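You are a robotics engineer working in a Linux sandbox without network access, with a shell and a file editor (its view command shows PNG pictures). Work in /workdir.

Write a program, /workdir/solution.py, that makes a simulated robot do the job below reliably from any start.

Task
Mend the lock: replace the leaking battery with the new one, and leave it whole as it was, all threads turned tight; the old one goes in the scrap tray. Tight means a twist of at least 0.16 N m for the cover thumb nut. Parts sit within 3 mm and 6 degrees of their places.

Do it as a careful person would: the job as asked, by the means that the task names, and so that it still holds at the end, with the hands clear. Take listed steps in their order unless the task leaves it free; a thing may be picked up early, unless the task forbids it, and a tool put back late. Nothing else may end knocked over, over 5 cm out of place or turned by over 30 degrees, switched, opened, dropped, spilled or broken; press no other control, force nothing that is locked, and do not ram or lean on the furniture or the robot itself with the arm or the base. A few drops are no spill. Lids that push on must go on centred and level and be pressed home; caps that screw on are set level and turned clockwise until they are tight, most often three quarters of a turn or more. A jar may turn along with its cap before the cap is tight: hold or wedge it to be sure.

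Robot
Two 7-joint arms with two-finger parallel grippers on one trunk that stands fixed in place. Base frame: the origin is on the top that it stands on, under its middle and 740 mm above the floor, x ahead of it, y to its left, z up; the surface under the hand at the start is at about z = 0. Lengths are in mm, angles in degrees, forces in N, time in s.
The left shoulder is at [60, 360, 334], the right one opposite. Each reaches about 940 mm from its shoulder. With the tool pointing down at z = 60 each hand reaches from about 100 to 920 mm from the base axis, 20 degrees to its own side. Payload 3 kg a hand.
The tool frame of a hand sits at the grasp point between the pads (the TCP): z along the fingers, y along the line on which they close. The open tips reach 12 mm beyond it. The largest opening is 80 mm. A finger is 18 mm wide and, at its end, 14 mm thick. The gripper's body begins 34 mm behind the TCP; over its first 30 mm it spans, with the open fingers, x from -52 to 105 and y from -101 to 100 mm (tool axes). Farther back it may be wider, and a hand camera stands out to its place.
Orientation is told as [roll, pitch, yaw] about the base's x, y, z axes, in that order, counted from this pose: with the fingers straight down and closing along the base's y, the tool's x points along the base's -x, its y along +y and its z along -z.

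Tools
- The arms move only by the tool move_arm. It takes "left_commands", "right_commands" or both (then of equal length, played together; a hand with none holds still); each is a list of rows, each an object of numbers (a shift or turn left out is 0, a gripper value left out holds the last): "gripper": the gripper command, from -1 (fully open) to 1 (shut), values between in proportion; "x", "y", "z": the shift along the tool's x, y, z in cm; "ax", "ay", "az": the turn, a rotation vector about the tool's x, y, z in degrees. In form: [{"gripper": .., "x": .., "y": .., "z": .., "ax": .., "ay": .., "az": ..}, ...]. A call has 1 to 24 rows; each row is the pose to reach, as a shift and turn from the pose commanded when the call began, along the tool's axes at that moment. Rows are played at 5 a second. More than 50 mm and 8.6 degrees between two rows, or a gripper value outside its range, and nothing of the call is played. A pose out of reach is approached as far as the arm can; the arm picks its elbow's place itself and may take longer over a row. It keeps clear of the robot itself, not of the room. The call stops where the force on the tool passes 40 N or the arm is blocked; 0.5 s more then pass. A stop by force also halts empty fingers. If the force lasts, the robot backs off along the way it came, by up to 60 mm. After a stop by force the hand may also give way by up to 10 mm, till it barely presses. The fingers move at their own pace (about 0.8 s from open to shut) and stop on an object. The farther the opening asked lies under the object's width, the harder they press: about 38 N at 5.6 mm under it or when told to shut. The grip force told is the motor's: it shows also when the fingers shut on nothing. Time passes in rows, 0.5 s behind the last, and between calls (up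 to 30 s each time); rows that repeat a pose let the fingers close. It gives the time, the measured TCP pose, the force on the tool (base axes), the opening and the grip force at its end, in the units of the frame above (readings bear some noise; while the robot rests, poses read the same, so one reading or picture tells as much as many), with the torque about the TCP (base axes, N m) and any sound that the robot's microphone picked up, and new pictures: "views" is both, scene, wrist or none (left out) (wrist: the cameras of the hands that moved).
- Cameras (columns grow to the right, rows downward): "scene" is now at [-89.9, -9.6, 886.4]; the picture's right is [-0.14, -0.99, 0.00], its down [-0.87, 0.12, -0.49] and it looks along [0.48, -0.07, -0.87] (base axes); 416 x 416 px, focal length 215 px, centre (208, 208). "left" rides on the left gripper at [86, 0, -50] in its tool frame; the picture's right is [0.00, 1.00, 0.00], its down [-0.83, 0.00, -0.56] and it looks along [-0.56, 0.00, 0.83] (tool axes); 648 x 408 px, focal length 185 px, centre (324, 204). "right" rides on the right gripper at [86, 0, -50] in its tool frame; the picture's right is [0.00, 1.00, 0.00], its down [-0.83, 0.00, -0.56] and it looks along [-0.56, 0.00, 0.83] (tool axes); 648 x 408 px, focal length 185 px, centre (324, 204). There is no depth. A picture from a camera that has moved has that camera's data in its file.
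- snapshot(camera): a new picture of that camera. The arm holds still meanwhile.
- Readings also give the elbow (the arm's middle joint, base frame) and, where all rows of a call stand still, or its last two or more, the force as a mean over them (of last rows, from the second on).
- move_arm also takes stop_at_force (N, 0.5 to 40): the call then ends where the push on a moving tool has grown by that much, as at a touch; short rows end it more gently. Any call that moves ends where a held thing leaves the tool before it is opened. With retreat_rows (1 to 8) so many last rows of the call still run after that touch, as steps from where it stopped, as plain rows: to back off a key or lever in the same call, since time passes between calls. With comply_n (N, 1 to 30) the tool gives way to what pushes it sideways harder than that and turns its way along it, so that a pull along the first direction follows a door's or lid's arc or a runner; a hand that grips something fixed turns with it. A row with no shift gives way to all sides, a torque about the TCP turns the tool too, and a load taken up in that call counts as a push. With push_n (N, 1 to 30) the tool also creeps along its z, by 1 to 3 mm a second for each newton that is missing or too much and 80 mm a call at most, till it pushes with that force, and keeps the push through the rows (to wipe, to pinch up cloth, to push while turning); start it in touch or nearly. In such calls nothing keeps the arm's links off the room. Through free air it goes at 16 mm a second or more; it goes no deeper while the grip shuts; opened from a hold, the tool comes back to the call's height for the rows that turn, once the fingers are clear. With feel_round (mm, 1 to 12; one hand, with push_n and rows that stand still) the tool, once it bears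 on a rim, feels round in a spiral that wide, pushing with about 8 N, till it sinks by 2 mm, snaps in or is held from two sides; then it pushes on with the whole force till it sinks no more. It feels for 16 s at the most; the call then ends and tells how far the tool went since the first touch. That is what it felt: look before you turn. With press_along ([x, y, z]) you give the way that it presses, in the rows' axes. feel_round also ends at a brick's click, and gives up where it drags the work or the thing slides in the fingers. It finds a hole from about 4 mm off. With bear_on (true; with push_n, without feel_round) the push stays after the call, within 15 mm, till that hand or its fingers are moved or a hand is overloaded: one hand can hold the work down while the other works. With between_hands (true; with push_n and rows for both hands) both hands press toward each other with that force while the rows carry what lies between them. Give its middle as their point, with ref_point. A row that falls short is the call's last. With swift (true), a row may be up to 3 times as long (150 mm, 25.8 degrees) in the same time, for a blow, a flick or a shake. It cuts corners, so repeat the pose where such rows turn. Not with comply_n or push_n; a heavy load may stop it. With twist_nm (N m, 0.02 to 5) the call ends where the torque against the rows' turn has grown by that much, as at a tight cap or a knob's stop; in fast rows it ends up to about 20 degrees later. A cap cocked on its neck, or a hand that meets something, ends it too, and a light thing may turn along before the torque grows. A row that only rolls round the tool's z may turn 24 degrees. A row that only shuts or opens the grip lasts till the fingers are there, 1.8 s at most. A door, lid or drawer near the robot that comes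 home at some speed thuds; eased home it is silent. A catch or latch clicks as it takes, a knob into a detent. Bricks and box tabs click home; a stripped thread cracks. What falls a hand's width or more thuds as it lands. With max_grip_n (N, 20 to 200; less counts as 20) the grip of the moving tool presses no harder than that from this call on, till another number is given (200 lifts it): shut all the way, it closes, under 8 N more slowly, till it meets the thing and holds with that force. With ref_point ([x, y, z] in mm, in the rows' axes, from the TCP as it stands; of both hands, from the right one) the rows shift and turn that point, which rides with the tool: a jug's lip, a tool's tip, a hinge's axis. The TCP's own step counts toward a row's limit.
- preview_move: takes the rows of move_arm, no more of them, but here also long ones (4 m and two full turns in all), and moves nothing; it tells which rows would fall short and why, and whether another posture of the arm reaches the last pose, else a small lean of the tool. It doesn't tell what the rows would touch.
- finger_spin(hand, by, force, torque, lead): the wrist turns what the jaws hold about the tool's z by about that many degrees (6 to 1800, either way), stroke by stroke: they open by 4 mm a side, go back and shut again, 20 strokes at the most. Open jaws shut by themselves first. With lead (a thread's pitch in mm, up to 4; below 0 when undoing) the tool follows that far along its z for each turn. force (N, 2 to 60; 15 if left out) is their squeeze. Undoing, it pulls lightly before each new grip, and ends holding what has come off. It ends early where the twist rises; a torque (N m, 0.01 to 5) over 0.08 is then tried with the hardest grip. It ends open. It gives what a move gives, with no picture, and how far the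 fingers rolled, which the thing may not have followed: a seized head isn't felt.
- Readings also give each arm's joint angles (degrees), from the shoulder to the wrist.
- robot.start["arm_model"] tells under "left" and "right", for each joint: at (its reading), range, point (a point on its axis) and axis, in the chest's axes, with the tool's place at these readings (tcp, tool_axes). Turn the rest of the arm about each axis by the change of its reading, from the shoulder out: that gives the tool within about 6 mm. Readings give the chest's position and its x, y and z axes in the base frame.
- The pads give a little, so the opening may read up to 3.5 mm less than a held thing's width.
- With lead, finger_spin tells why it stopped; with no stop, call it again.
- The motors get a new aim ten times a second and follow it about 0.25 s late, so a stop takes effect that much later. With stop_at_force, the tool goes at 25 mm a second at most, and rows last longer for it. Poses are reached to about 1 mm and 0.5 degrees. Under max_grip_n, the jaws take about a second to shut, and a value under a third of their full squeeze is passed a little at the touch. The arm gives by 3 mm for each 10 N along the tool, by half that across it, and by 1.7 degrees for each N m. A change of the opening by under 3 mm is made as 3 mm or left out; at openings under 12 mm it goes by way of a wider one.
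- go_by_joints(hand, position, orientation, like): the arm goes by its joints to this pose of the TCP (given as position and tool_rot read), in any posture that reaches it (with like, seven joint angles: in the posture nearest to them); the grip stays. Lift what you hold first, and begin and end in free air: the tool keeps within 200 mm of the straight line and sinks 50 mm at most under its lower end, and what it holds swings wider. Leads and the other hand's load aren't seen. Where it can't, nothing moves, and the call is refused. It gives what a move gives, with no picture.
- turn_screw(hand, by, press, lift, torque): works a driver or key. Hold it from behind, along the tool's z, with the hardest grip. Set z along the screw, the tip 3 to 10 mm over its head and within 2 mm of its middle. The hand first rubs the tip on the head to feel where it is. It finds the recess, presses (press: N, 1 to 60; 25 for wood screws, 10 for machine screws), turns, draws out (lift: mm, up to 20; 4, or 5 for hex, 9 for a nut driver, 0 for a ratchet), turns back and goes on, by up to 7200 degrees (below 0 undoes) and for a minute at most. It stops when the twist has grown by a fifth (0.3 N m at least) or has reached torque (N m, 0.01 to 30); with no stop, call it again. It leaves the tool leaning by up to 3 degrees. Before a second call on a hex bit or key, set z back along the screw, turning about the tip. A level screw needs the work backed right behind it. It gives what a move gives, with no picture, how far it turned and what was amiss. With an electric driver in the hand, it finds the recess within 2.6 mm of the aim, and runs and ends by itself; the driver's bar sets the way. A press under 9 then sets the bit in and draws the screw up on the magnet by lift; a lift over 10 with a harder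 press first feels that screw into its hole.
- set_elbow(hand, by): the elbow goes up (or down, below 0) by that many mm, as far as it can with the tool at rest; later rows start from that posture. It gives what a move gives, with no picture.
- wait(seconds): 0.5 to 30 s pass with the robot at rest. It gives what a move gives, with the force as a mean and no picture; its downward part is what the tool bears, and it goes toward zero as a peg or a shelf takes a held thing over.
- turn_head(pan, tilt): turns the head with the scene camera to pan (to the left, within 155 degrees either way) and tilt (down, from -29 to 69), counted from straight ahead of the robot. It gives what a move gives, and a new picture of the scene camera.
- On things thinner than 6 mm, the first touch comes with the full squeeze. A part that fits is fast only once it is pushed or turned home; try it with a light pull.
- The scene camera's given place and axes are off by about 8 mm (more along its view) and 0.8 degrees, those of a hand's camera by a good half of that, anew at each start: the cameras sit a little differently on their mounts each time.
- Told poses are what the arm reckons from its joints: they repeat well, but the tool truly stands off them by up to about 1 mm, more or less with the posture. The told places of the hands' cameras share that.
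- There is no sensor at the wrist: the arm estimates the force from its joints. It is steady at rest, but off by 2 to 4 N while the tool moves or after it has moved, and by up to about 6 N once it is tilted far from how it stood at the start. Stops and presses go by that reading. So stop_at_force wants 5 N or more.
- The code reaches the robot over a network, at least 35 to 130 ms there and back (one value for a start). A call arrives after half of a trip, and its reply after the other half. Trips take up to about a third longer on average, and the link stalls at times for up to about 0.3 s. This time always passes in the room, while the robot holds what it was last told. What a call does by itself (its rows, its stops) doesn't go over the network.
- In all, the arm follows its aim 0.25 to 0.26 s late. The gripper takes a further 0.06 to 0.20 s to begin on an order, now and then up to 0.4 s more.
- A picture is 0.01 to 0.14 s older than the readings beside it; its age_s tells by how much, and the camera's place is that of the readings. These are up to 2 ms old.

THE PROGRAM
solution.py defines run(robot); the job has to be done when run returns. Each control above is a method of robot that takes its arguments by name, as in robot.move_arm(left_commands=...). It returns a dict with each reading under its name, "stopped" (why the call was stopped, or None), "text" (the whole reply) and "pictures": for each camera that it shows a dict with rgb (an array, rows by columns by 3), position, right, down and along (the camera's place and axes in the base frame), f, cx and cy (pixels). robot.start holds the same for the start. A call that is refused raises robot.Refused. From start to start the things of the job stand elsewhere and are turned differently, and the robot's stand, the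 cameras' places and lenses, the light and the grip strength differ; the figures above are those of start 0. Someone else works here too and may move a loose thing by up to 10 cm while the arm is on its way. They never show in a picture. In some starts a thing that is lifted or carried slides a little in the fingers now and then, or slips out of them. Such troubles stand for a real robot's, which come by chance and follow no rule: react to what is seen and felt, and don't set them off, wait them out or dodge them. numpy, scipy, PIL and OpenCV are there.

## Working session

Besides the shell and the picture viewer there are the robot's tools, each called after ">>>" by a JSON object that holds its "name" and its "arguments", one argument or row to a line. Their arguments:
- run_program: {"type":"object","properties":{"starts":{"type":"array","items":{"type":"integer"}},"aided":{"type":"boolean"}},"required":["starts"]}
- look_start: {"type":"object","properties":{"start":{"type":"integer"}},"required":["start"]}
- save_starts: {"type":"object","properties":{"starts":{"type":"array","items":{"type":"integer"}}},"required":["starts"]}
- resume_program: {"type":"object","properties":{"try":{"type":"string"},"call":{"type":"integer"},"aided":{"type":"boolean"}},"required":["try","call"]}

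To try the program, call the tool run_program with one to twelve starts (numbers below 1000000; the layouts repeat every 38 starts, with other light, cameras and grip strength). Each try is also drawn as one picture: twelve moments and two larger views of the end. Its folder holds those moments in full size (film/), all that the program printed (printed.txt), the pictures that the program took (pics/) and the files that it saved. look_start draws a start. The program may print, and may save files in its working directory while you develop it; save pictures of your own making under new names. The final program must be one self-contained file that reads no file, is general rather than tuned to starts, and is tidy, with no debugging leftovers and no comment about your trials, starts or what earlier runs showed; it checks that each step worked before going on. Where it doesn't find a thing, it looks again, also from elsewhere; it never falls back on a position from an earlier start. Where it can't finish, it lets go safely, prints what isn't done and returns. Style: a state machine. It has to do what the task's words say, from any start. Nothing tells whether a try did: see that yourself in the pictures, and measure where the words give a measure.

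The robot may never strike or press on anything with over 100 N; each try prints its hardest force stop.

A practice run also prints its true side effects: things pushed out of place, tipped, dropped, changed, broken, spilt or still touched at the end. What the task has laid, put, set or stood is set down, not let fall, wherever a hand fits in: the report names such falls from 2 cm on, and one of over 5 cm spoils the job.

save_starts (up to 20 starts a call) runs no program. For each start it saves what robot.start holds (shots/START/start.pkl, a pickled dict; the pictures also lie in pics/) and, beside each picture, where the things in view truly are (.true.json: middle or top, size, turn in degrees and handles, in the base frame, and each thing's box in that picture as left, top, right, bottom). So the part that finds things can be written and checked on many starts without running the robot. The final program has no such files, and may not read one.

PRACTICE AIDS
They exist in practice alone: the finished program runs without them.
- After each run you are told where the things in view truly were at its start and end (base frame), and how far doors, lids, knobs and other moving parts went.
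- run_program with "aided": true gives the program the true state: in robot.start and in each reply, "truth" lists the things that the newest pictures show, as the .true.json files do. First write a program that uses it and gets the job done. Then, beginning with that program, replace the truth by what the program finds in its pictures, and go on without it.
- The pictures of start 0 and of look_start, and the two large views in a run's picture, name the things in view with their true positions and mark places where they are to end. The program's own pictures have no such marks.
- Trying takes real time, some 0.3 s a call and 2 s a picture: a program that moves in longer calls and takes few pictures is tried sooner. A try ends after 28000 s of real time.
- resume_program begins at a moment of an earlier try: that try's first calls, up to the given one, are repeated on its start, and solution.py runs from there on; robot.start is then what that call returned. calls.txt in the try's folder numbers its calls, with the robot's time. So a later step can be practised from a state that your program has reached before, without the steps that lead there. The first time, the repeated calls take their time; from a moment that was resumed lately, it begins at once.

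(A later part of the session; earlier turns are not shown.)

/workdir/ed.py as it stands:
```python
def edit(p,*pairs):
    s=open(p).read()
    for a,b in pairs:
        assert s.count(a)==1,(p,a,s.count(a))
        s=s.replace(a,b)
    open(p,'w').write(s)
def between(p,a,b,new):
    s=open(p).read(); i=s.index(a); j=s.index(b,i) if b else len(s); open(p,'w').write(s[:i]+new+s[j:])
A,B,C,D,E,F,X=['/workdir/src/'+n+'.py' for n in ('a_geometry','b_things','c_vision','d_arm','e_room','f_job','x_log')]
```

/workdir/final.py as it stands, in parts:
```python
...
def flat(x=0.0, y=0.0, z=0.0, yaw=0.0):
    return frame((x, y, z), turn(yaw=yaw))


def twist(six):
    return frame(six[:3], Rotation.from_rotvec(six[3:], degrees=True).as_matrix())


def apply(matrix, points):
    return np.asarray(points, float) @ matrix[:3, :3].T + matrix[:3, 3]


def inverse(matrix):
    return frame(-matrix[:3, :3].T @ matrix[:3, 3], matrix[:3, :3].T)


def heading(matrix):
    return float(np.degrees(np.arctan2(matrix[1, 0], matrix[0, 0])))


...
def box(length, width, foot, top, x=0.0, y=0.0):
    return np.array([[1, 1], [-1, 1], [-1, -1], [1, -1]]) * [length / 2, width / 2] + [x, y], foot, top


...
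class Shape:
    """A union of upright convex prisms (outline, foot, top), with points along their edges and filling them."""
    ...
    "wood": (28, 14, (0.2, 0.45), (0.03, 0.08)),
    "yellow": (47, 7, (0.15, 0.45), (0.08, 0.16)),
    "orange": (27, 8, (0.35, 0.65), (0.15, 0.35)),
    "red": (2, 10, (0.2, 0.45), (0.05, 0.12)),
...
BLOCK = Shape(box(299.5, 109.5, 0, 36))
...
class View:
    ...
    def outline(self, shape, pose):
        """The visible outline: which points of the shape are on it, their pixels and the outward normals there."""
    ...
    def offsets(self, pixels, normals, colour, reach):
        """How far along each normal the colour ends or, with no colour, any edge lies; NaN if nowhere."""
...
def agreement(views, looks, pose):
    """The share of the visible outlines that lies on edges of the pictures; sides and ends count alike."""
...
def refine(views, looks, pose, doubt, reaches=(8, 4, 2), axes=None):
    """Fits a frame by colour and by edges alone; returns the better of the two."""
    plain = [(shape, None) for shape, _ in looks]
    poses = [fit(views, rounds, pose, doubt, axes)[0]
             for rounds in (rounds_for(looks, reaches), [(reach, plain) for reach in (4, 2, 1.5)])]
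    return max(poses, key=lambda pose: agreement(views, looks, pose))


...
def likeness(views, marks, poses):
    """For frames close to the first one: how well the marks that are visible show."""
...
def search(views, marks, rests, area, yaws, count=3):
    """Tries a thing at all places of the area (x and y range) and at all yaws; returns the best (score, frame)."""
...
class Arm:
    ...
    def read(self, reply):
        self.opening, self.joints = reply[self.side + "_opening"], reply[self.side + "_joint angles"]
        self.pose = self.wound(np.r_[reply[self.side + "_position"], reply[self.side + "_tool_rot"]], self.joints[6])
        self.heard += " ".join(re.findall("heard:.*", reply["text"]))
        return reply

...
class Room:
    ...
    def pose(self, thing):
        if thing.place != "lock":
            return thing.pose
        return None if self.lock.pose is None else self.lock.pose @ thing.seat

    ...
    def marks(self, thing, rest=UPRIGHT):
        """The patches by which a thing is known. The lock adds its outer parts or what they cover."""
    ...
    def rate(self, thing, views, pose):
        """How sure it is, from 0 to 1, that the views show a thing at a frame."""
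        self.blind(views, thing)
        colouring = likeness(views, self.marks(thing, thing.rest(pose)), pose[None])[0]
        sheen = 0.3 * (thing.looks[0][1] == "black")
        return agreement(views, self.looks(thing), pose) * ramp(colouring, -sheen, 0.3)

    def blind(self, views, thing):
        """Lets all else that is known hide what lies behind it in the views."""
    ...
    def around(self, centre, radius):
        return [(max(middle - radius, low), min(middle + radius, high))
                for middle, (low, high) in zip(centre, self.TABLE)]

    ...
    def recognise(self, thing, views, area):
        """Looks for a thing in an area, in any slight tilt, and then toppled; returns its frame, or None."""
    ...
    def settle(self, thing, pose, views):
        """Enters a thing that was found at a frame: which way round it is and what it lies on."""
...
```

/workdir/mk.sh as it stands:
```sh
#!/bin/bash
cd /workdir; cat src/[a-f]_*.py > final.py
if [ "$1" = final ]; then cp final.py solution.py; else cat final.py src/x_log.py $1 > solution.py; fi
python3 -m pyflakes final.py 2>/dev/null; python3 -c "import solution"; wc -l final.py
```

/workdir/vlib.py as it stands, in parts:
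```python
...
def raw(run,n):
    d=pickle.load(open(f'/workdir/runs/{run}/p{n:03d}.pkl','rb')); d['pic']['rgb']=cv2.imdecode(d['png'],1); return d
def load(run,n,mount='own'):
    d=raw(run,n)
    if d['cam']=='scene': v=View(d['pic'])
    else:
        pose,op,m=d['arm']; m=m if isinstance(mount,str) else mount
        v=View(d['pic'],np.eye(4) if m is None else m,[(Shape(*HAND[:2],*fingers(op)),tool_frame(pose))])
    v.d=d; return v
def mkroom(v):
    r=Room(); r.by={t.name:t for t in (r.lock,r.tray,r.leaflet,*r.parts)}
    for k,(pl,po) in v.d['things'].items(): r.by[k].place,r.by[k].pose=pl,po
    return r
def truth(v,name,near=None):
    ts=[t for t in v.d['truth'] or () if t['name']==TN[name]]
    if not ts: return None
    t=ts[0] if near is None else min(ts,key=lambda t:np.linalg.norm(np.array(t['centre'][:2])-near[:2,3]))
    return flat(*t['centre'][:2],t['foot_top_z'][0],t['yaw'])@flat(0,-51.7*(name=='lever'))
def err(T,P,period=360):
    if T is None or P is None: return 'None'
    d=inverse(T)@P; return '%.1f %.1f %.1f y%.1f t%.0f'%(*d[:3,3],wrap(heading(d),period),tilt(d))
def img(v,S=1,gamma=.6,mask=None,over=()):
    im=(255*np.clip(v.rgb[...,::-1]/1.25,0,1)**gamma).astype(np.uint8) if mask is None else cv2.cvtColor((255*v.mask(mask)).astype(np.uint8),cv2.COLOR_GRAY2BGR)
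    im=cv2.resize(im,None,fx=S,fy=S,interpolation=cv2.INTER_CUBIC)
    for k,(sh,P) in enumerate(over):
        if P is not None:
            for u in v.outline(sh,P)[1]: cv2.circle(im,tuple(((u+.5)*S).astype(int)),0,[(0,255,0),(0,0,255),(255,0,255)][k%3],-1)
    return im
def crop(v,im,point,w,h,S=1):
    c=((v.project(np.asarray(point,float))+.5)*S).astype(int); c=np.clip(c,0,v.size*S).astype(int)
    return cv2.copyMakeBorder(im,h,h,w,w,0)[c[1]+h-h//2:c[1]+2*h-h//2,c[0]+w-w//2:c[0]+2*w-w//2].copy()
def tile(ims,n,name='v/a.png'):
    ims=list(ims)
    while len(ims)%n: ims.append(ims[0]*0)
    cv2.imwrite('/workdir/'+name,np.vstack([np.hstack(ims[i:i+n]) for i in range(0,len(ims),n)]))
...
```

```bash
cd /workdir; cat > q11.py <<'E'
import sys,re,glob,numpy as np
for d in sorted(glob.glob('runs/030_start*')):
    L=[]
    for l in open(d+'/full.txt'):
        m=re.match(r'(\d+) (\S+) (\w+) (\{.*?\}) (\d+) (\[\[.*?\]\]) ?(.*)',l)
        if m and m[3]=='move_arm': L.append((int(m[1]),int(m[5]),eval(m[6]),m[4]))
    log=open(d+'/log.txt').read()
    for m in re.finditer(r'#(\d+) FASTEN (\w+) nut.*?#(\d+) (RELEASE|RECOVER)',log,re.S):
        a,b=int(m[1]),int(m[3]); rows=[r for r in L if a<r[0]<=b and r[1]==1]
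        if m[4]!='RELEASE': continue
        rows=rows[2:]
        free=[r[2][6][2] for r in rows if r[2][3]<rows[3][2][3]+0.15]
        print(d[9:],m[2],len(rows),'free %.2f+-%.2f'%(np.mean(free),np.std(free)),'gf %.0f'%rows[-1][2][4],' '.join('%.1f/%.2f'%(r[2][3],r[2][6][2]) for r in rows[-9:]))
E
python3 q11.py
```

```text
start10 near 24 free 0.13+-0.09 gf 35 22.6/0.15 22.6/0.10 22.6/0.12 22.6/0.08 22.6/0.11 22.6/0.28 22.6/0.44 23.6/0.53 24.2/0.14
start10 far 25 free 0.13+-0.10 gf 33 22.6/0.09 22.6/0.06 22.6/0.16 22.6/0.07 22.6/0.44 23.9/0.37 23.9/0.16 22.6/0.09 23.9/0.58
start11 near 26 free 0.03+-0.09 gf 33 22.6/0.02 22.6/0.09 22.6/0.13 22.6/0.04 22.6/0.37 23.8/0.33 24.0/-0.07 22.6/0.04 23.8/0.32
start11 far 24 free 0.01+-0.11 gf 33 24.0/0.05 24.0/-0.01 24.0/-0.16 24.0/0.07 23.6/-0.07 22.6/-0.06 22.6/0.27 23.2/0.37 24.2/0.13
start23 near 24 free 0.01+-0.08 gf 23 22.7/-0.01 22.7/0.03 22.7/-0.08 22.7/-0.04 22.7/-0.04 22.7/0.16 22.7/0.14 23.8/0.11 24.5/0.00
start23 far 24 free 0.00+-0.11 gf 27 22.7/-0.07 22.7/0.00 22.7/-0.09 22.7/-0.05 22.7/0.14 22.7/0.15 22.7/0.32 23.4/0.30 24.1/-0.01
start25 near 24 free -0.02+-0.11 gf 29 22.7/0.02 22.7/0.07 22.7/-0.04 22.7/-0.10 22.7/-0.01 22.7/0.24 22.7/0.26 23.5/0.39 24.3/0.17
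start25 far 26 free 0.06+-0.16 gf 28 22.7/0.01 22.7/0.00 22.7/0.05 22.7/0.08 22.7/0.42 24.3/0.15 23.8/-0.02 22.7/0.34 24.3/0.14
start27 near 30 free 0.14+-0.10 gf 30 24.0/0.06 24.0/0.25 24.3/0.25 23.2/0.00 23.0/0.37 24.3/0.27 24.0/0.35 23.0/0.37 24.3/0.33
start27 far 24 free 0.15+-0.06 gf 33 22.6/0.23 22.6/0.08 22.6/0.14 22.6/0.18 22.6/0.25 22.6/0.18 22.7/0.24 23.5/0.42 24.2/0.31
start28 near 25 free 0.03+-0.11 gf 35 22.8/0.05 22.8/-0.10 22.8/0.10 22.8/0.18 22.8/0.43 24.0/0.23 24.1/0.02 22.8/0.08 24.0/0.18
start28 far 24 free -0.00+-0.12 gf 34 22.8/-0.06 22.8/-0.12 22.8/-0.08 22.8/0.12 22.8/0.42 24.0/0.32 24.1/-0.06 23.0/-0.23 23.8/0.36
start35 near 27 free -0.04+-0.15 gf 33 23.9/-0.04 23.9/-0.12 22.6/-0.06 22.6/0.28 22.9/0.45 24.2/0.06 23.6/-0.20 22.9/0.24 24.2/0.06
start35 far 27 free -0.07+-0.15 gf 33 22.6/-0.18 22.6/-0.11 22.6/-0.01 22.6/0.23 22.6/0.33 24.2/0.08 23.6/-0.10 22.6/0.37 24.2/0.07
start5 near 27 free -0.23+-0.15 gf 33 23.8/-0.38 23.2/-0.32 22.7/-0.29 22.7/-0.08 22.7/0.04 24.0/-0.18 24.0/-0.21 22.7/0.21 24.0/0.10
start5 far 27 free -0.24+-0.11 gf 33 24.0/-0.24 24.0/-0.36 24.0/-0.19 24.0/-0.21 23.5/-0.29 22.7/-0.13 22.7/0.03 23.2/0.08 24.3/-0.18
start8 near 26 free -0.15+-0.12 gf 33 22.8/-0.29 22.8/-0.19 22.8/-0.18 22.8/0.22 23.0/0.24 24.2/0.16 23.9/-0.08 22.9/0.15 24.2/0.13
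start8 far 29 free -0.10+-0.13 gf 33 24.3/-0.22 24.1/-0.15 22.8/0.10 22.9/0.29 24.3/0.08 24.1/-0.12 22.9/0.09 22.8/0.03 24.2/0.06
```

```bash
cd /workdir; cat > q12.py <<'E'
import sys,re,glob,numpy as np
for d in sorted(glob.glob('runs/030_start*')):
    a=[];b=[];c=[];lim=200
    for l in open(d+'/full.txt'):
        m=re.match(r'(\d+) (\S+) (\w+) (\{.*?\}) (\d+) (\[\[.*?\]\]) ?(.*)',l)
        if m and m[3]=='move_arm':
            v=eval(m[6]); o=eval(m[4]); lim=o.get('max_grip_n',lim)
            if 22<v[3]<24.6 and v[4]>5 and m[5]=='1': (a if lim==200 else b if v[3]<23 else c).append(v[4])
    print(d[9:],*['%.1f+-%.1f'%(np.mean(x),np.std(x)) if x else '-' for x in (a,b,c)])
E
python3 q12.py
```

```text
start10 37.0+-0.3 27.8+-3.0 32.7+-3.9
start11 36.0+-0.2 26.5+-1.5 29.6+-3.3
start18 37.9+-0.2 - -
start21 38.0+-0.3 - -
start23 42.1+-0.3 25.5+-0.6 26.1+-1.2
start25 27.9+-0.3 28.0+-0.3 27.9+-0.3
start27 34.0+-0.3 28.3+-1.5 29.7+-3.0
start28 38.1+-0.2 29.6+-3.5 31.3+-3.3
start33 45.0+-0.3 - -
start35 33.0+-0.3 33.0+-0.3 33.1+-0.3
start5 32.9+-0.4 32.9+-0.3 32.9+-0.3
start8 33.9+-0.2 29.2+-2.3 29.6+-1.6
```

```bash
cd /workdir; cat q7.py; grep -n -E 'TROUBLE|GLANCE|IN WAY|recog .*nut' runs/030_start18/log.txt | cut -c1-190 | head -30; echo; grep -n -E 'TROUBLE|GLANCE|IN WAY|recog .*nut' runs/030_start33/log.txt | cut -c1-190 | head -40
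```

```text
from vlib import *
import sys
for run in sys.argv[1:]:
    log=open(f'runs/{run}/log.txt').read()
    ns=sorted({int(n) for n in re.findall(r'(?:refit|held) p(\d+)',log)}); checked=0; low=[]
    for n in ns:
        v=load(run,n); r=mkroom(v); part=r.by[v.d['part']]
        for th in (r.tray,*r.parts):
            if th.place!='table' or th is part or distance(v.camera,th.pose)>300: continue
            r.blind([v],th)
            if v.shows(apply(th.pose,th.shape.filling)).mean()<=.7: continue
            checked+=1; s=r.rate(th,[v],th.pose)
            if s<.5:
                s2=r.refit(th,v)[0]; T=truth(v,th.name,th.pose)
                low.append(f"p{n} {th.name} {s:.2f} {s2:.2f}{' ALARM' if s2<.35 else ''} d{distance(v.camera,th.pose):.0f} off {'?' if T is None else round(distance(T,th.pose))}")
    print(run,checked,'; '.join(low),flush=True)
78: 358.9 #195    GLANCE p32 [('far nut', '(110.0 -61.7 0.0 y0.0 t0.0)', 'ERR 59.5 -48.0 -46.0 y-5.0 tilt 1')]
86: 372.2 #206    TROUBLE the near nut is not where it should be
92: 404.3 #235    recog p40 3 far nut (64.0 -38.0 89.1 y51.7 t63.3) 0.55 9.0s
95: 423.2 #247    recog p43 3 near nut (186.0 43.4 14.6 y-122.5 t2.4) 0.95 3.7s
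98: 437.9 #256    TROUBLE the right arm can't reach it
104: 472.5 #278    TROUBLE the left arm can't reach it
110: 507.6 #304    TROUBLE the right arm can't reach it
116: 541.6 #326    TROUBLE the left arm can't reach it
122: 576.2 #352    TROUBLE the right arm can't reach it
128: 611.2 #375    TROUBLE the left arm can't reach it
134: 646.3 #401    TROUBLE the right arm can't reach it
140: 679.9 #423    TROUBLE the left arm can't reach it
146: 714.9 #449    TROUBLE the right arm can't reach it

77: 366.2 #200    GLANCE p32 [('far nut', '(100.0 -83.0 0.0 y40.0 t0.0)', 'ERR 79.2 -39.2 -46.0 y21.0 tilt 1')]
84: 376.6 #208    TROUBLE the near nut is not where it should be
90: 405.3 #235    recog p40 3 far nut (170.5 46.7 -0.0 y0.4 t1.7) 0.91 5.2s
92: 420.0 #247    recog p43 3 far nut (169.5 46.9 -0.4 y0.9 t0.7) 0.99 5.9s
95: 437.6 #261    recog p46 3 near nut (169.0 -13.8 -0.0 y-46.9 t0.7) 0.8 7.3s
100: 449.4 #265    GLANCE p47 [('far nut', '(60.0 -18.1 0.0 y0.0 t0.0)', 'ERR 51.5 -96.2 0.0 y-19.0 tilt 0'), ('near nut', '(60.0 -23.8 0.0 y0.0 t0.0)', 'ERR 56.6 -93.7 0.0 y-19.0 tilt 0')]
102: 461.2 #277    recog p50 3 far nut None False 8.3s
104: 479.4 #288    recog p53 3 far nut (171.5 41.4 6.8 y32.4 t36.2) 0.96 5.3s
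106: 495.4 #300    recog p56 3 far nut (169.7 42.2 3.4 y26.5 t35.5) 0.86 5.5s
109: 510.6 #311    recog p59 3 near nut None False 8.4s
111: 529.1 #322    recog p62 3 near nut (170.7 -11.5 3.0 y49.2 t17.3) 0.97 5.8s
113: 551.8 #337    recog p65 3 near nut (169.0 -13.5 0.1 y50.0 t1.8) 0.63 9.3s
121: 590.9 #353    TROUBLE it is not between the fingers as it should be
127: 640.4 #391    recog p73 3 far nut (170.4 47.3 0.3 y38.0 t6.9) 0.97 5.0s
132: 657.0 #398    GLANCE p74 [('near nut', '(65.0 -8.5 0.0 y0.0 t0.0)', 'ERR 40.6 -95.9 0.0 y-19.0 tilt 0')]
134: 668.7 #410    recog p77 3 near nut None False 9.2s
136: 687.9 #421    recog p80 3 near nut (171.4 -11.9 3.3 y39.8 t18.3) 0.94 5.9s
138: 712.5 #438    recog p83 3 near nut (169.2 -14.0 0.3 y41.5 t1.4) 0.71 8.9s
143: 726.9 #442    GLANCE p84 [('near nut', '(65.0 -4.0 0.0 y0.0 t0.0)', 'ERR 36.6 -97.9 0.0 y-19.0 tilt 0')]
145: 738.6 #454    recog p87 3 near nut (169.0 -14.7 0.1 y13.7 t4.5) 0.97 4.8s
150: 748.8 #458    GLANCE p88 [('near nut', '(65.0 -4.7 0.0 y0.0 t0.0)', 'ERR 37.2 -97.6 0.0 y-19.0 tilt 0')]
152: 760.6 #470    recog p91 3 near nut (169.0 -14.4 0.2 y13.3 t4.1) 0.99 4.3s
157: 770.2 #474    GLANCE p92 [('near nut', '(65.0 -4.4 0.0 y0.0 t0.0)', 'ERR 37.0 -97.7 0.0 y-19.0 tilt 0')]
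159: 781.9 #486    recog p95 3 near nut (168.7 -13.6 0.2 y15.9 t2.3) 0.98 4.5s
164: 791.8 #490    GLANCE p96 [('near nut', '(60.0 -8.6 0.0 y0.0 t0.0)', 'ERR 42.9 -100.3 0.0 y-19.0 tilt 0')]
166: 803.6 #502    recog p99 3 near nut (169.2 -14.1 0.1 y47.5 t1.8) 1.0 4.3s
171: 820.8 #509    GLANCE p100 [('near nut', '(65.0 -4.1 0.0 y0.0 t0.0)', 'ERR 36.7 -97.8 0.0 y-19.0 tilt 0')]
173: 832.5 #521    recog p103 3 near nut (168.9 -14.4 0.4 y39.0 t4.9) 0.99 4.3s
178: 842.0 #525    GLANCE p104 [('near nut', '(65.0 -4.4 0.0 y0.0 t0.0)', 'ERR 36.9 -97.7 0.0 y-19.0 tilt 0')]
180: 853.8 #537    recog p107 3 near nut (168.8 -13.5 0.1 y24.7 t1.4) 0.98 4.1s
185: 862.9 #541    GLANCE p108 [('near nut', '(65.0 -3.5 0.0 y0.0 t0.0)', 'ERR 36.2 -98.1 0.0 y-19.0 tilt 0')]
187: 876.5 #555    recog p111 3 near nut (169.0 -14.4 0.2 y20.5 t3.8) 1.0 4.0s
192: 885.5 #559    GLANCE p112 [('near nut', '(65.0 -4.4 0.0 y0.0 t0.0)', 'ERR 37.0 -97.7 0.0 y-19.0 tilt 0')]
194: 897.3 #571    recog p115 3 near nut (169.0 -13.8 -0.2 y21.6 t0.5) 0.98 4.3s
199: 906.9 #575    GLANCE p116 [('near nut', '(65.0 -3.8 0.0 y0.0 t0.0)', 'ERR 36.5 -97.9 0.0 y-19.0 tilt 0')]
201: 918.6 #587    recog p119 3 near nut (168.8 -13.4 -0.1 y30.4 t1.3) 0.98 3.6s
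```

```bash
cd /workdir; python3 - <<'E'
from ed import *
edit(B,('"yellow": (47, 7, (0.15, 0.45), (0.08, 0.16))','"yellow": (47, 7, (0.2, 0.8), (0.08, 0.16))'),('"orange": (27, 8, (0.35, 0.65), (0.15, 0.35))','"orange": (27, 8, (0.3, 0.85), (0.1, 0.3))'))
E
./mk.sh; cat > q10.py <<'E'
from vlib import *
ims=[]
for run,n in (('030_start18',32),('030_start33',84),('030_start33',63)):
    v=load(run,n); r=mkroom(v)
    ims+= [img(v,1),img(v,1,mask='yellow')]
tile(ims,2)
E
python3 q10.py; python3 q7.py 030_start18 030_start33
```

```text
1625 final.py
030_start18 3 
030_start33 18 
```

View /workdir/v/a.png

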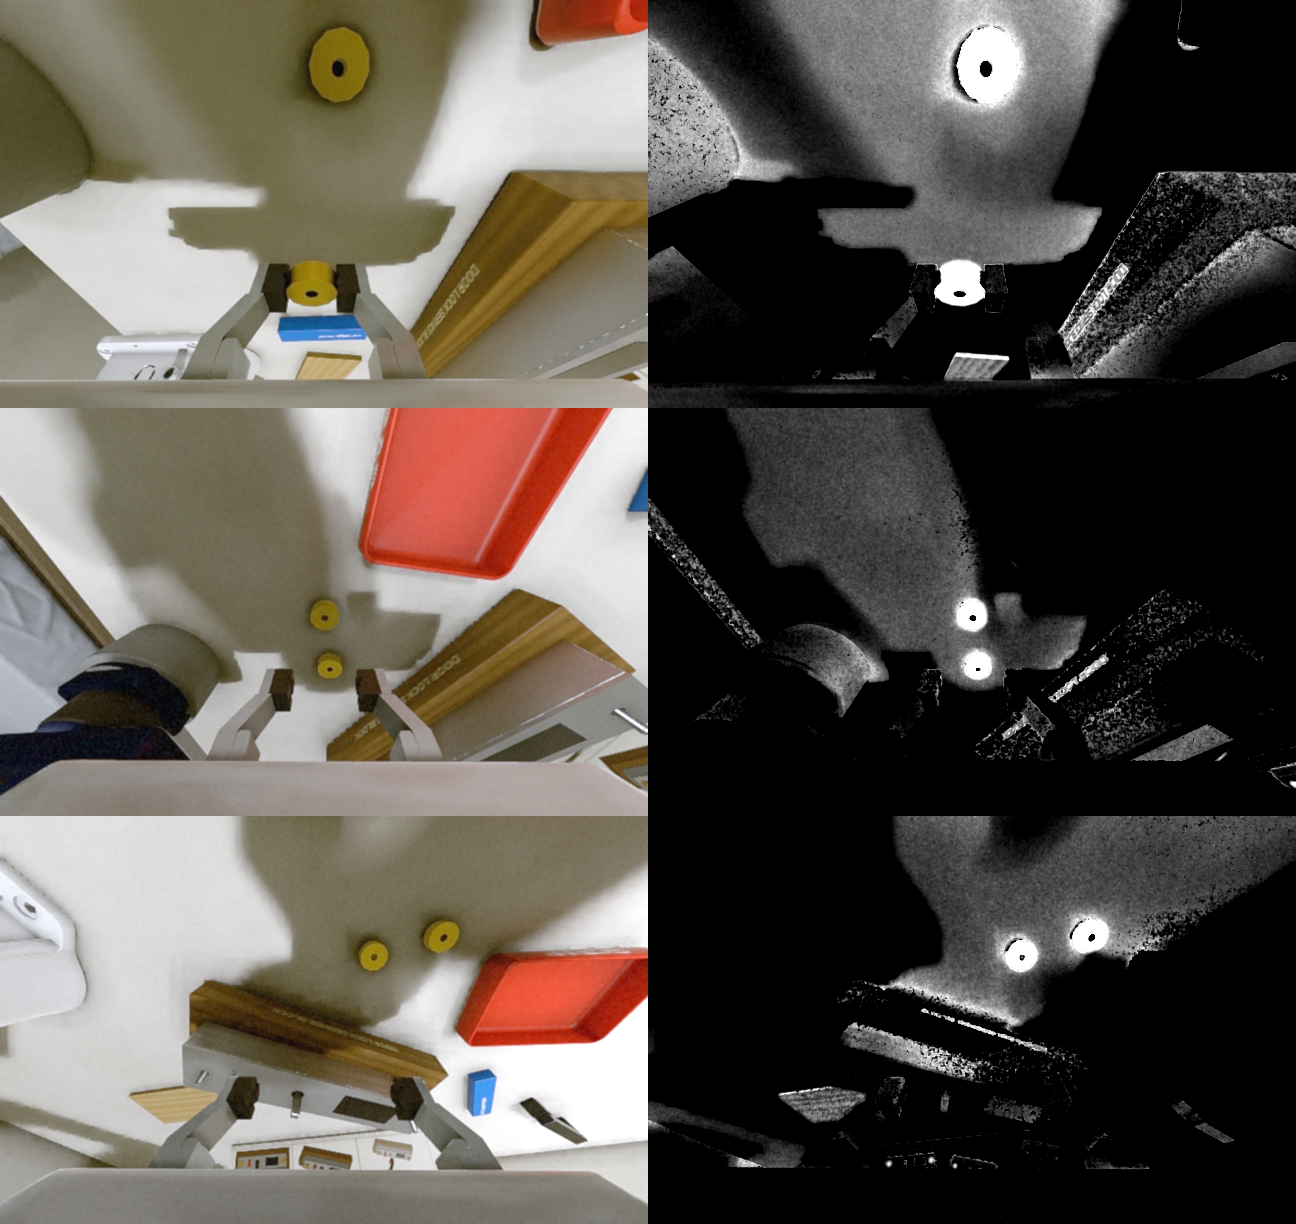

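```bash
cd /workdir; cat > reg.py <<'E'
# re-run recorded recognitions: reg.py 'name regex' runs...
from vlib import *
import sys
for run in sys.argv[2:]:
    log=open(f'runs/{run}/log.txt').read()
    for m in re.finditer(r'recog p(\d+) (\d) (.*?) (\(.*?\)|None) (\S+)',log):
        n,k,name=int(m[1]),int(m[2]),m[3]
        if not re.search(sys.argv[1],name): continue
        vs=[load(run,i) for i in range(n-k+1,n+1)]; r=mkroom(vs[-1]); th=r.by[name]
        Ts=[truth(v,name,th.pose) for v in vs]; T=next((t for t in Ts if t is not None),None)
        high=np.mean([v.d['arm'][0][2] for v in vs])>240
        c=th.pose[:2,3] if th.pose is not None else vs[0].d['arm'][0][:2]
        t0=time.time(); P=r.recognise(th,vs,r.around(c,320 if high else 150))
        if P is not None:
            T=next((t for t in (truth(v,name,P) for v in vs) if t is not None),None); s=r.rate(th,vs,P); r.settle(th,P,vs); P=th.pose
        print(run[4:],'p%d'%n,name,'H'*high,'was',m[4],m[5],'now',P is not None and '%.2f %s'%(s,th.place),err(T,P,th.period),'%.0fs'%(time.time()-t0),flush=True)
E
(python3 reg.py nut 030_start18 030_start33 > r1.out &  python3 reg.py 'nut|clamp' $(ls runs | grep -E '^0(2[01]|29|30)' | grep -v -E '030_start(18|33)') > r2.out; wait); cat r1.out r2.out | cut -c1-150
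```

```text
Traceback (most recent call last):
  File "/workdir/reg.py", line 16, in <module>
    print(run[4:],'p%d'%n,name,'H'*high,'was',m[4],m[5],'now',P is not None and '%.2f %s'%(s,th.place),err(T,P,th.period),'%.0fs'%(time.time()-t0),flush=True)
                               ~~~^~~~~
TypeError: can't multiply sequence by non-int of type 'numpy.bool'
Traceback (most recent call last):
  File "/workdir/reg.py", line 16, in <module>
    print(run[4:],'p%d'%n,name,'H'*high,'was',m[4],m[5],'now',P is not None and '%.2f %s'%(s,th.place),err(T,P,th.period),'%.0fs'%(time.time()-t0),flush=True)
                               ~~~^~~~~
TypeError: can't multiply sequence by non-int of type 'numpy.bool'
```

```bash
cd /workdir; sed -i 's/high=np.mean(\[v.d\[.arm.\]\[0\]\[2\] for v in vs\])>240/high=bool(np.mean([v.d["arm"][0][2] for v in vs])>240)/' reg.py; export OMP_NUM_THREADS=1 OPENBLAS_NUM_THREADS=1; (python3 reg.py nut 030_start18 030_start33 > r1.out &  python3 reg.py 'nut|clamp' $(ls runs | grep -E '^0(2[01]|29|30)' | grep -v -E '030_start(18|33)') > r2.out; wait); cat r1.out r2.out | cut -c1-150
```

```text
start18 p40 far nut  was (64.0 -38.0 89.1 y51.7 t63.3) 0.55 now 0.91 loose 0.0 -0.4 0.5 y18.9 t1 4s
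start18 p43 near nut  was (186.0 43.4 14.6 y-122.5 t2.4) 0.95 now 0.94 loose -1.0 -0.4 0.6 y3.8 t2 5s
start33 p40 far nut  was (170.5 46.7 -0.0 y0.4 t1.7) 0.91 now 0.92 table -0.6 -0.6 0.0 y-21.3 t0 5s
start33 p43 far nut  was (169.5 46.9 -0.4 y0.9 t0.7) 0.99 now 0.99 table 0.3 -1.0 0.0 y-13.3 t0 5s
start33 p46 near nut  was (169.0 -13.8 -0.0 y-46.9 t0.7) 0.8 now 1.00 table -0.4 -0.4 0.0 y-12.5 t0 4s
start33 p50 far nut  was None False now 1.00 table -0.4 -0.6 0.0 y2.0 t0 4s
start33 p53 far nut H was (171.5 41.4 6.8 y32.4 t36.2) 0.96 now 0.96 loose -3.1 0.6 3.9 y17.8 t17 5s
start33 p56 far nut  was (169.7 42.2 3.4 y26.5 t35.5) 0.86 now 0.97 table 0.2 -0.3 0.0 y7.3 t0 4s
start33 p59 near nut  was None False now 1.00 table -0.0 -0.0 0.0 y-19.0 t0 5s
start33 p62 near nut H was (170.7 -11.5 3.0 y49.2 t17.3) 0.97 now 0.99 loose -2.4 0.0 2.5 y-4.9 t13 5s
start33 p65 near nut  was (169.0 -13.5 0.1 y50.0 t1.8) 0.63 now 0.99 table -0.7 -0.3 0.0 y-14.0 t0 5s
start33 p73 far nut  was (170.4 47.3 0.3 y38.0 t6.9) 0.97 now 0.97 loose 0.3 -1.3 0.2 y-17.2 t7 4s
start33 p77 near nut  was None False now 1.00 table -0.3 -0.4 0.0 y21.0 t0 4s
start33 p80 near nut H was (171.4 -11.9 3.3 y39.8 t18.3) 0.94 now 0.95 loose -0.5 -1.1 0.5 y-12.0 t7 5s
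start33 p83 near nut  was (169.2 -14.0 0.3 y41.5 t1.4) 0.71 now 0.99 table 0.2 -0.0 0.0 y4.1 t0 4s
start33 p87 near nut  was (169.0 -14.7 0.1 y13.7 t4.5) 0.97 now 1.00 table -0.4 0.5 0.0 y19.7 t0 4s
start33 p91 near nut  was (169.0 -14.4 0.2 y13.3 t4.1) 0.99 now 0.99 table 0.4 -0.0 0.0 y-3.6 t0 5s
start33 p95 near nut  was (168.7 -13.6 0.2 y15.9 t2.3) 0.98 now 0.99 table 0.0 0.2 0.0 y-4.7 t0 4s
start33 p99 near nut  was (169.2 -14.1 0.1 y47.5 t1.8) 1.0 now 1.00 table 0.1 0.2 0.0 y-21.9 t0 4s
start33 p103 near nut  was (168.9 -14.4 0.4 y39.0 t4.9) 0.99 now 1.00 table 0.2 0.2 0.0 y-1.6 t0 5s
start33 p107 near nut  was (168.8 -13.5 0.1 y24.7 t1.4) 0.98 now 1.00 table 0.5 -0.0 0.0 y-1.2 t0 4s
start33 p111 near nut  was (169.0 -14.4 0.2 y20.5 t3.8) 1.0 now 1.00 table 0.3 0.3 0.0 y1.4 t0 4s
start33 p115 near nut  was (169.0 -13.8 -0.2 y21.6 t0.5) 0.98 now 0.99 table -0.1 0.1 0.0 y-22.1 t0 5s
start33 p119 near nut  was (168.8 -13.4 -0.1 y30.4 t1.3) 0.98 now 1.00 table -0.4 -0.3 0.0 y-4.8 t0 5s
start14 p57 clamp  was (454.7 359.6 1.3 y-88.0 t18.6) 0.92 now 0.92 loose 2.5 0.5 1.3 y-1.0 t19 6s
start14 p65 clamp  was (453.9 359.8 0.8 y-86.3 t13.8) 0.89 now 0.89 loose 2.2 0.8 0.8 y-0.3 t14 6s
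start30 p70 near nut  was (529.9 450.4 0.2 y36.7 t3.9) 0.54 now 0.56 table -0.5 -1.1 0.0 y-1.1 t0 9s
start30 p77 near nut  was (529.7 451.2 0.1 y19.1 t8.0) 0.56 now 0.57 loose -1.2 -1.5 0.3 y7.9 t9 9s
start30 p84 near nut  was (529.6 450.7 0.4 y-2.9 t4.8) 0.54 now 0.56 table -0.6 -1.5 0.0 y17.7 t0 9s
start30 p91 near nut  was (530.5 450.9 -0.2 y-95.9 t3.0) 0.58 now 0.59 table -1.0 -0.8 0.0 y-3.1 t0 9s
start30 p98 near nut  was (529.7 450.9 0.2 y-95.0 t4.5) 0.57 now 0.56 table -0.7 -1.4 0.0 y-1.9 t0 8s
start30 p105 near nut  was (529.8 450.8 0.2 y-96.1 t4.6) 0.55 now 0.56 table -0.7 -1.2 0.0 y-2.7 t0 8s
start30 p112 near nut  was (529.5 450.6 0.4 y-95.8 t4.0) 0.57 now 0.56 table -0.7 -1.6 0.0 y-1.6 t0 8s
start30 p119 near nut  was (529.8 451.1 0.3 y-95.0 t5.4) 0.58 now 0.57 table -1.1 -1.3 0.0 y-1.2 t0 9s
start8 p69 clamp  was (213.0 -70.6 56.9 y-117.7 t3.2) 0.99 now 0.99 lock 0.6 0.3 -1.1 y-0.7 t3 5s
```

```bash
cd /workdir; ls -d runs/*start30; cat > q10.py <<'E'
from vlib import *
ims=[]
run=[d for d in os.listdir('runs') if d.endswith('start30')][0]
for n in (68,69,70):
    v=load(run,n); r=mkroom(v); T=truth(v,'near nut',flat(530,450)); nut=r.by['near nut']; r.blind([v],nut)
    print(r.rate(nut,[v],T),agreement([v],nut.looks,T),likeness([v],r.marks(nut),T[None]))
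    ims+= [crop(v,img(v,4,over=[(nut.shape,T)]),T[:3,3],400,300,4),crop(v,img(v,4,mask='yellow'),T[:3,3],400,300,4)]
tile(ims[::2]+ims[1::2],3)
E
python3 q10.py
```

```text
runs/021_start30
0.970689105419545 0.970689105419545 [0.74146169]
0.1234987116575293 0.4126037742527191 [0.08979465]
0.14712697825541757 0.3173968190463489 [0.13906281]
```

View /workdir/v/a.png

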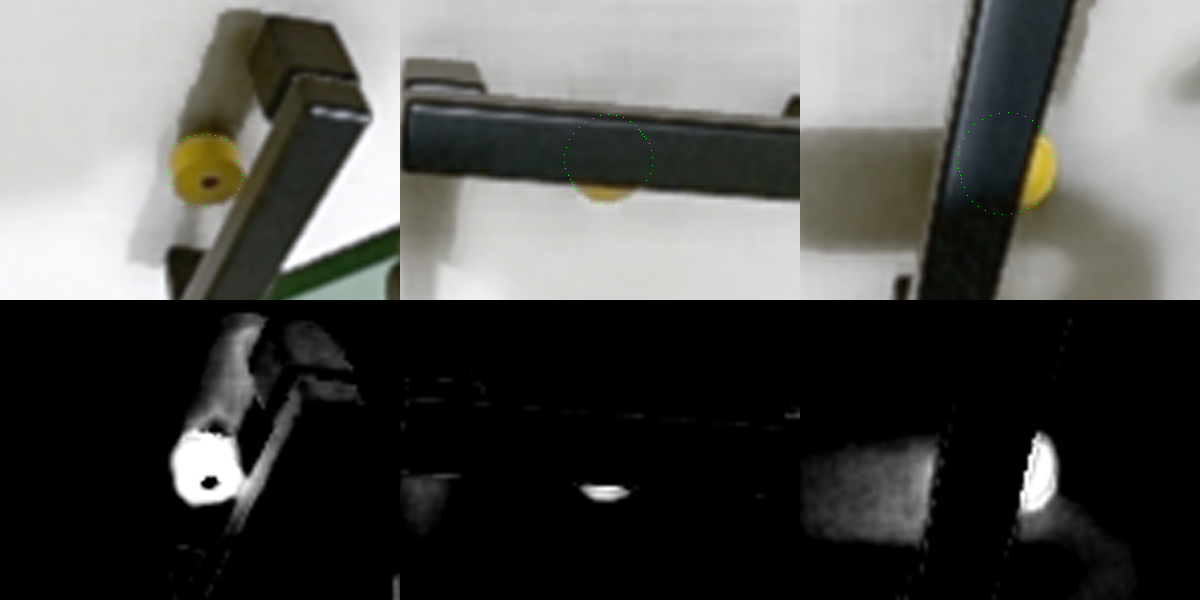

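```bash
cd /workdir; cat > q13.py <<'E'
from vlib import *
import sys
data=[]
for run in sorted(d for d in os.listdir('runs') if d.startswith('030')):
    log=open(f'runs/{run}/log.txt').read()
    for n in sorted({int(n) for n in re.findall(r'refit p(\d+) lock',log)}):
        d=raw(run,n)
        if d['things']['cover'][0]!='lock' and any(t['name']=='door lock' for t in d['truth']): data.append((run,n))
pickle.dump(data,open('open.pkl','wb')); print(len(data))
ims=[]
for run,n in data[2::19][:6]:
    v=load(run,n); r=mkroom(v); T=truth(v,'lock'); r.blind([v],r.lock); v.blinds=v.blinds[:-1]
    ims.append(img(v,1,over=[(Shape(box(262,49,41,41)),T),(BLOCK,T)]))
tile(ims,2)
E
python3 q13.py
```

```text
57
```

View /workdir/v/a.png

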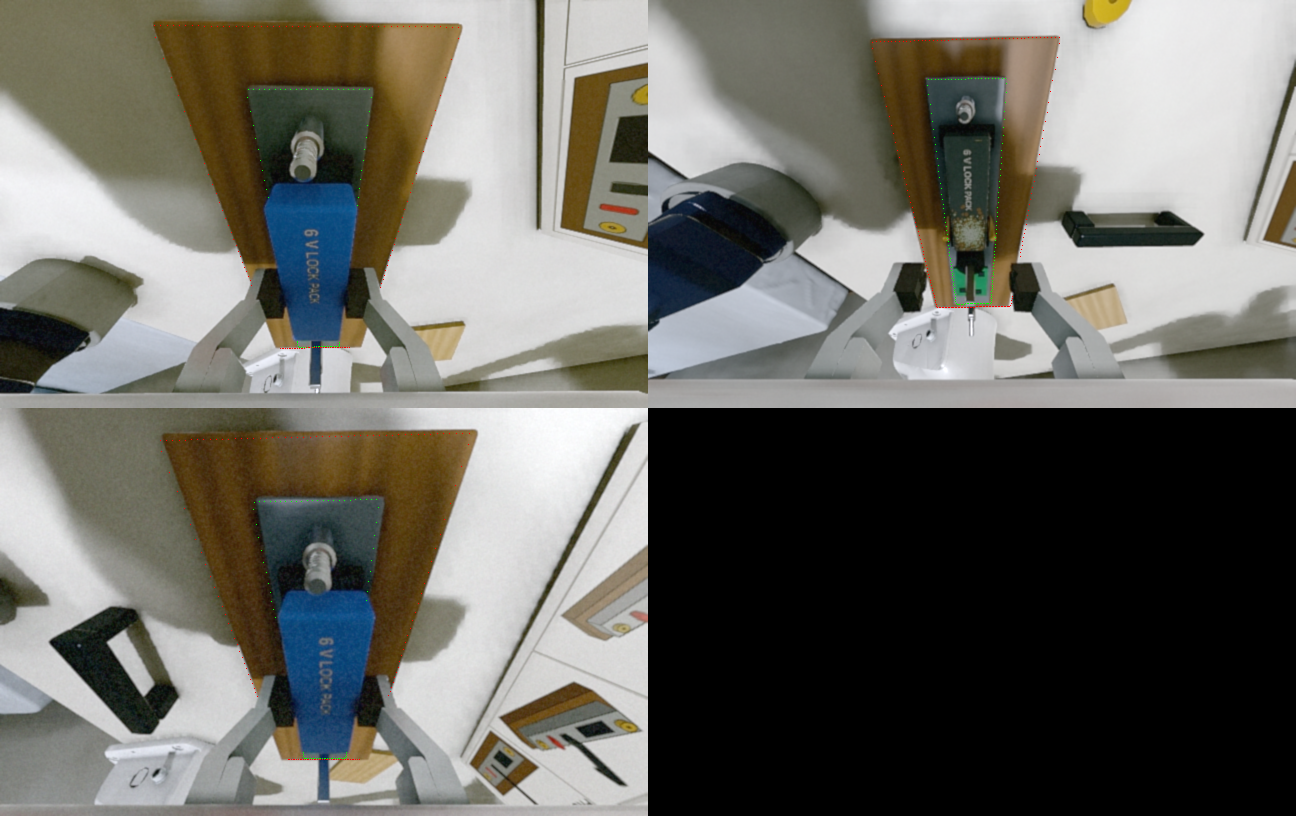

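```bash
cd /workdir; cat > q14.py <<'E'
from vlib import *
data=pickle.load(open('open.pkl','rb')); res={}
for run,n in data:
    v=load(run,n); r=mkroom(v); T=truth(v,'lock'); r.blind([v],r.lock); P=T@flat(1.5,0.5)
    for key,extra in (('none',[]),)+tuple((f'{L}x{W}',[(Shape(box(L,W,41,41)),None)]) for L,W in ((262,49),(263.5,50),(265,50))):
        Q=refine([v],r.lock.looks+extra,P,(2,2,0,0,0,2)); d=inverse(T)@Q
        res.setdefault(key,[]).append([d[0,3],d[1,3],heading(d),agreement([v],r.lock.looks+extra,Q)])
for k,a in res.items():
    a=np.array(a); print(k,a.mean(0).round(2),a.std(0).round(2),np.abs(a).max(0).round(1),a[:,3].min().round(2))
a=np.array(res['none']); b=np.array(res['263.5x50'])
for i in np.argsort(-np.abs(a[:,0]))[:12]: print(data[i],a[i].round(1),b[i].round(1))
E
python3 q14.py
```

```text
none [ 0.38 -0.24 -0.12  0.94] [1.48 0.73 0.41 0.07] [4.  2.2 0.8 1. ] 0.7
262x49 [ 0.37 -0.22 -0.12  0.89] [1.26 0.74 0.41 0.08] [3.8 2.2 0.8 1. ] 0.61
263.5x50 [ 0.53 -0.25 -0.12  0.84] [1.29 0.74 0.41 0.07] [4.  2.3 0.8 1. ] 0.58
265x50 [ 0.68 -0.25 -0.12  0.84] [1.53 0.74 0.41 0.06] [3.6 2.3 0.8 0.9] 0.58
('030_start8', 84) [ 4.  -0.1 -0.5  0.8] [ 4.  -0.1 -0.5  0.7]
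('030_start28', 52) [ 3.8 -0.1  0.   0.9] [ 1.4 -0.2  0.   0.8]
('030_start21', 42) [ 3.1 -1.2 -0.2  1. ] [ 3.2 -1.3 -0.1  0.9]
('030_start5', 63) [ 3.   0.  -0.1  1. ] [ 2.9  0.  -0.1  0.9]
('030_start8', 62) [ 2.9  0.1 -0.6  0.9] [ 2.6  0.1 -0.6  0.8]
('030_start8', 85) [ 2.6  0.  -0.6  0.9] [ 2.5  0.  -0.5  0.8]
('030_start27', 52) [ 2.5 -0.7  0.4  1. ] [ 0.7 -0.7  0.4  0.9]
('030_start8', 70) [ 2.4  0.1 -0.6  0.9] [ 2.4  0.1 -0.6  0.8]
('030_start28', 53) [ 2.2 -0.3  0.1  0.9] [ 1.8 -0.3  0.1  0.9]
('030_start23', 52) [ 2.  -0.4  0.5  1. ] [ 1.5 -0.4  0.5  0.9]
('030_start5', 38) [ 2.   0.1 -0.1  1. ] [ 1.9  0.1 -0.1  0.9]
('030_start28', 38) [ 2.  -0.1  0.   0.9] [ 1.8 -0.1  0.   0.9]
```

```bash
cd /workdir; cat > q15.py <<'E'
from vlib import *
import sys
for run in sys.argv[1:]:
    log=open(f'runs/{run}/log.txt').read(); found=[]
    ns=[2,3,4]+sorted({int(n) for n in re.findall(r'refit p(\d+) lock',log)})
    m0=None
    for n in ns[3:]:
        v=load(run,n)
        if v.d['cam']!='left' or truth(v,'lock') is None: continue
        m0=v.d['arm'][2]; r=mkroom(v); T=truth(v,'lock'); r.blind([v],r.lock)
        looks=r.looks(r.lock)+[(Shape(box(262,49,41,41)),None)]*(r.cover.place!='lock')
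        Q=refine([v],looks,T,(2,2,0,0,0,2))
        for sh,_ in looks:
            rim,px,nr=v.outline(sh,Q); off=v.offsets(px,nr,None,2); ok=np.isfinite(off)
            found.append((v,apply(T,sh.points[rim][ok]),px[ok]+nr[ok]*off[ok,None],nr[ok]))
    def res(x):
        out=[]
        for v,P,px,nr in found:
            L=apply(inverse(v.camera@twist(x[:6])),P+x[8:11]); u=L[:,:2]/L[:,2:]
            u=u*(1+x[6]/100+x[7]/100*(u**2).sum(1)[:,None])
            out.append(((u*v.focal+v.centre-px)*nr).sum(1))
        return np.concatenate(out)
    print(run,'f',v.focal,'mount',m0[:3,3].round(1),'raw %.2f'%np.median(np.abs(res(np.zeros(11)))))
    for free in ([0,1,2,3,4,5,8,9,10],[0,1,2,3,4,5,6,8,9,10],list(range(11))):
        def f(y):
            x=np.zeros(11); x[free]=y; return np.r_[res(x),x[8:]*3]
        s=least_squares(f,np.zeros(len(free)),loss='cauchy',f_scale=.5); x=np.zeros(11); x[free]=s.x
        print('   ',x.round(2),'med %.3f'%np.median(np.abs(res(x))))
E
python3 q15.py 030_start8 030_start21 030_start5 030_start28 030_start35 030_start10
```

```text
030_start8 f 185.0 mount [ 4.4 -2.4  5.4] raw 0.96
    [-4.400e-01  1.101e+01 -1.374e+01  4.000e-01  3.000e-01 -3.600e-01
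  0.000e+00  0.000e+00 -1.000e-02 -1.290e+00  1.682e+01] med 0.387
    [-0.32  1.51  0.93  0.47  0.29 -0.36 -0.64  0.    0.07 -1.54  0.02] med 0.348
    [-0.2   1.59  0.84  0.48  0.26 -0.38 -0.68  0.18  0.06 -1.58  0.01] med 0.336
030_start21 f 185.0 mount [ 1.1 -1.7  8.8] raw 0.55
    [-0.51 -0.56 -0.49  0.01  0.14 -0.22  0.    0.   -0.39 -0.5   0.  ] med 0.251
    [-0.5  -0.54 -0.39  0.01  0.14 -0.22 -0.07  0.   -0.38 -0.51  0.  ] med 0.252
    [-0.33 -0.5  -0.76  0.03  0.08 -0.24  0.04  0.21 -0.42 -0.45 -0.  ] med 0.247
030_start5 f 185.0 mount [-1.   0.1 -1. ] raw 0.73
    [-1.03 -0.42 -0.1   0.07  0.14 -0.03  0.    0.   -0.65 -0.5  -0.05] med 0.309
    [-1.   -0.41  0.06  0.08  0.14 -0.03 -0.12  0.   -0.62 -0.54 -0.05] med 0.308
    [-0.96 -0.38 -0.02  0.09  0.12 -0.03 -0.13  0.09 -0.64 -0.54 -0.05] med 0.314
030_start28 f 185.0 mount [-3.4  1.2 -6.5] raw 0.46
    [-0.2   0.86  0.47  0.27  0.06  0.1   0.    0.   -0.15 -0.44 -0.01] med 0.309
    [-0.05  2.73 -1.56  0.31  0.05  0.11 -0.46  0.   -0.01 -0.58  3.26] med 0.296
    [-0.03  2.71 -1.58  0.31  0.04  0.1  -0.46  0.06 -0.02 -0.57  3.21] med 0.298
030_start35 f 185.0 mount [ 0.3 -0.6  4.4] raw 0.96
    [-1.43  0.03  0.13  0.04  0.41 -0.28  0.    0.    0.72  1.36 -0.01] med 0.362
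    [-1.34  0.03  0.55  0.07  0.41 -0.27 -0.3   0.    0.8   1.28 -0.04] med 0.353
    [-1.32  0.09  0.22  0.08  0.37 -0.28 -0.28  0.34  0.71  1.31 -0.02] med 0.342
030_start10 f 185.0 mount [ 3.7 -1.5  2.9] raw 0.60
    [-0.86 -0.2  -0.26  0.05  0.16 -0.1   0.    0.    0.41  1.42 -0.03] med 0.334
    [-0.96 -0.11  0.72  0.09  0.22 -0.09 -0.75  0.    0.33  1.17  0.01] med 0.298
    [-0.97 -0.12  0.74  0.09  0.22 -0.09 -0.75 -0.02  0.33  1.17  0.  ] med 0.299
```

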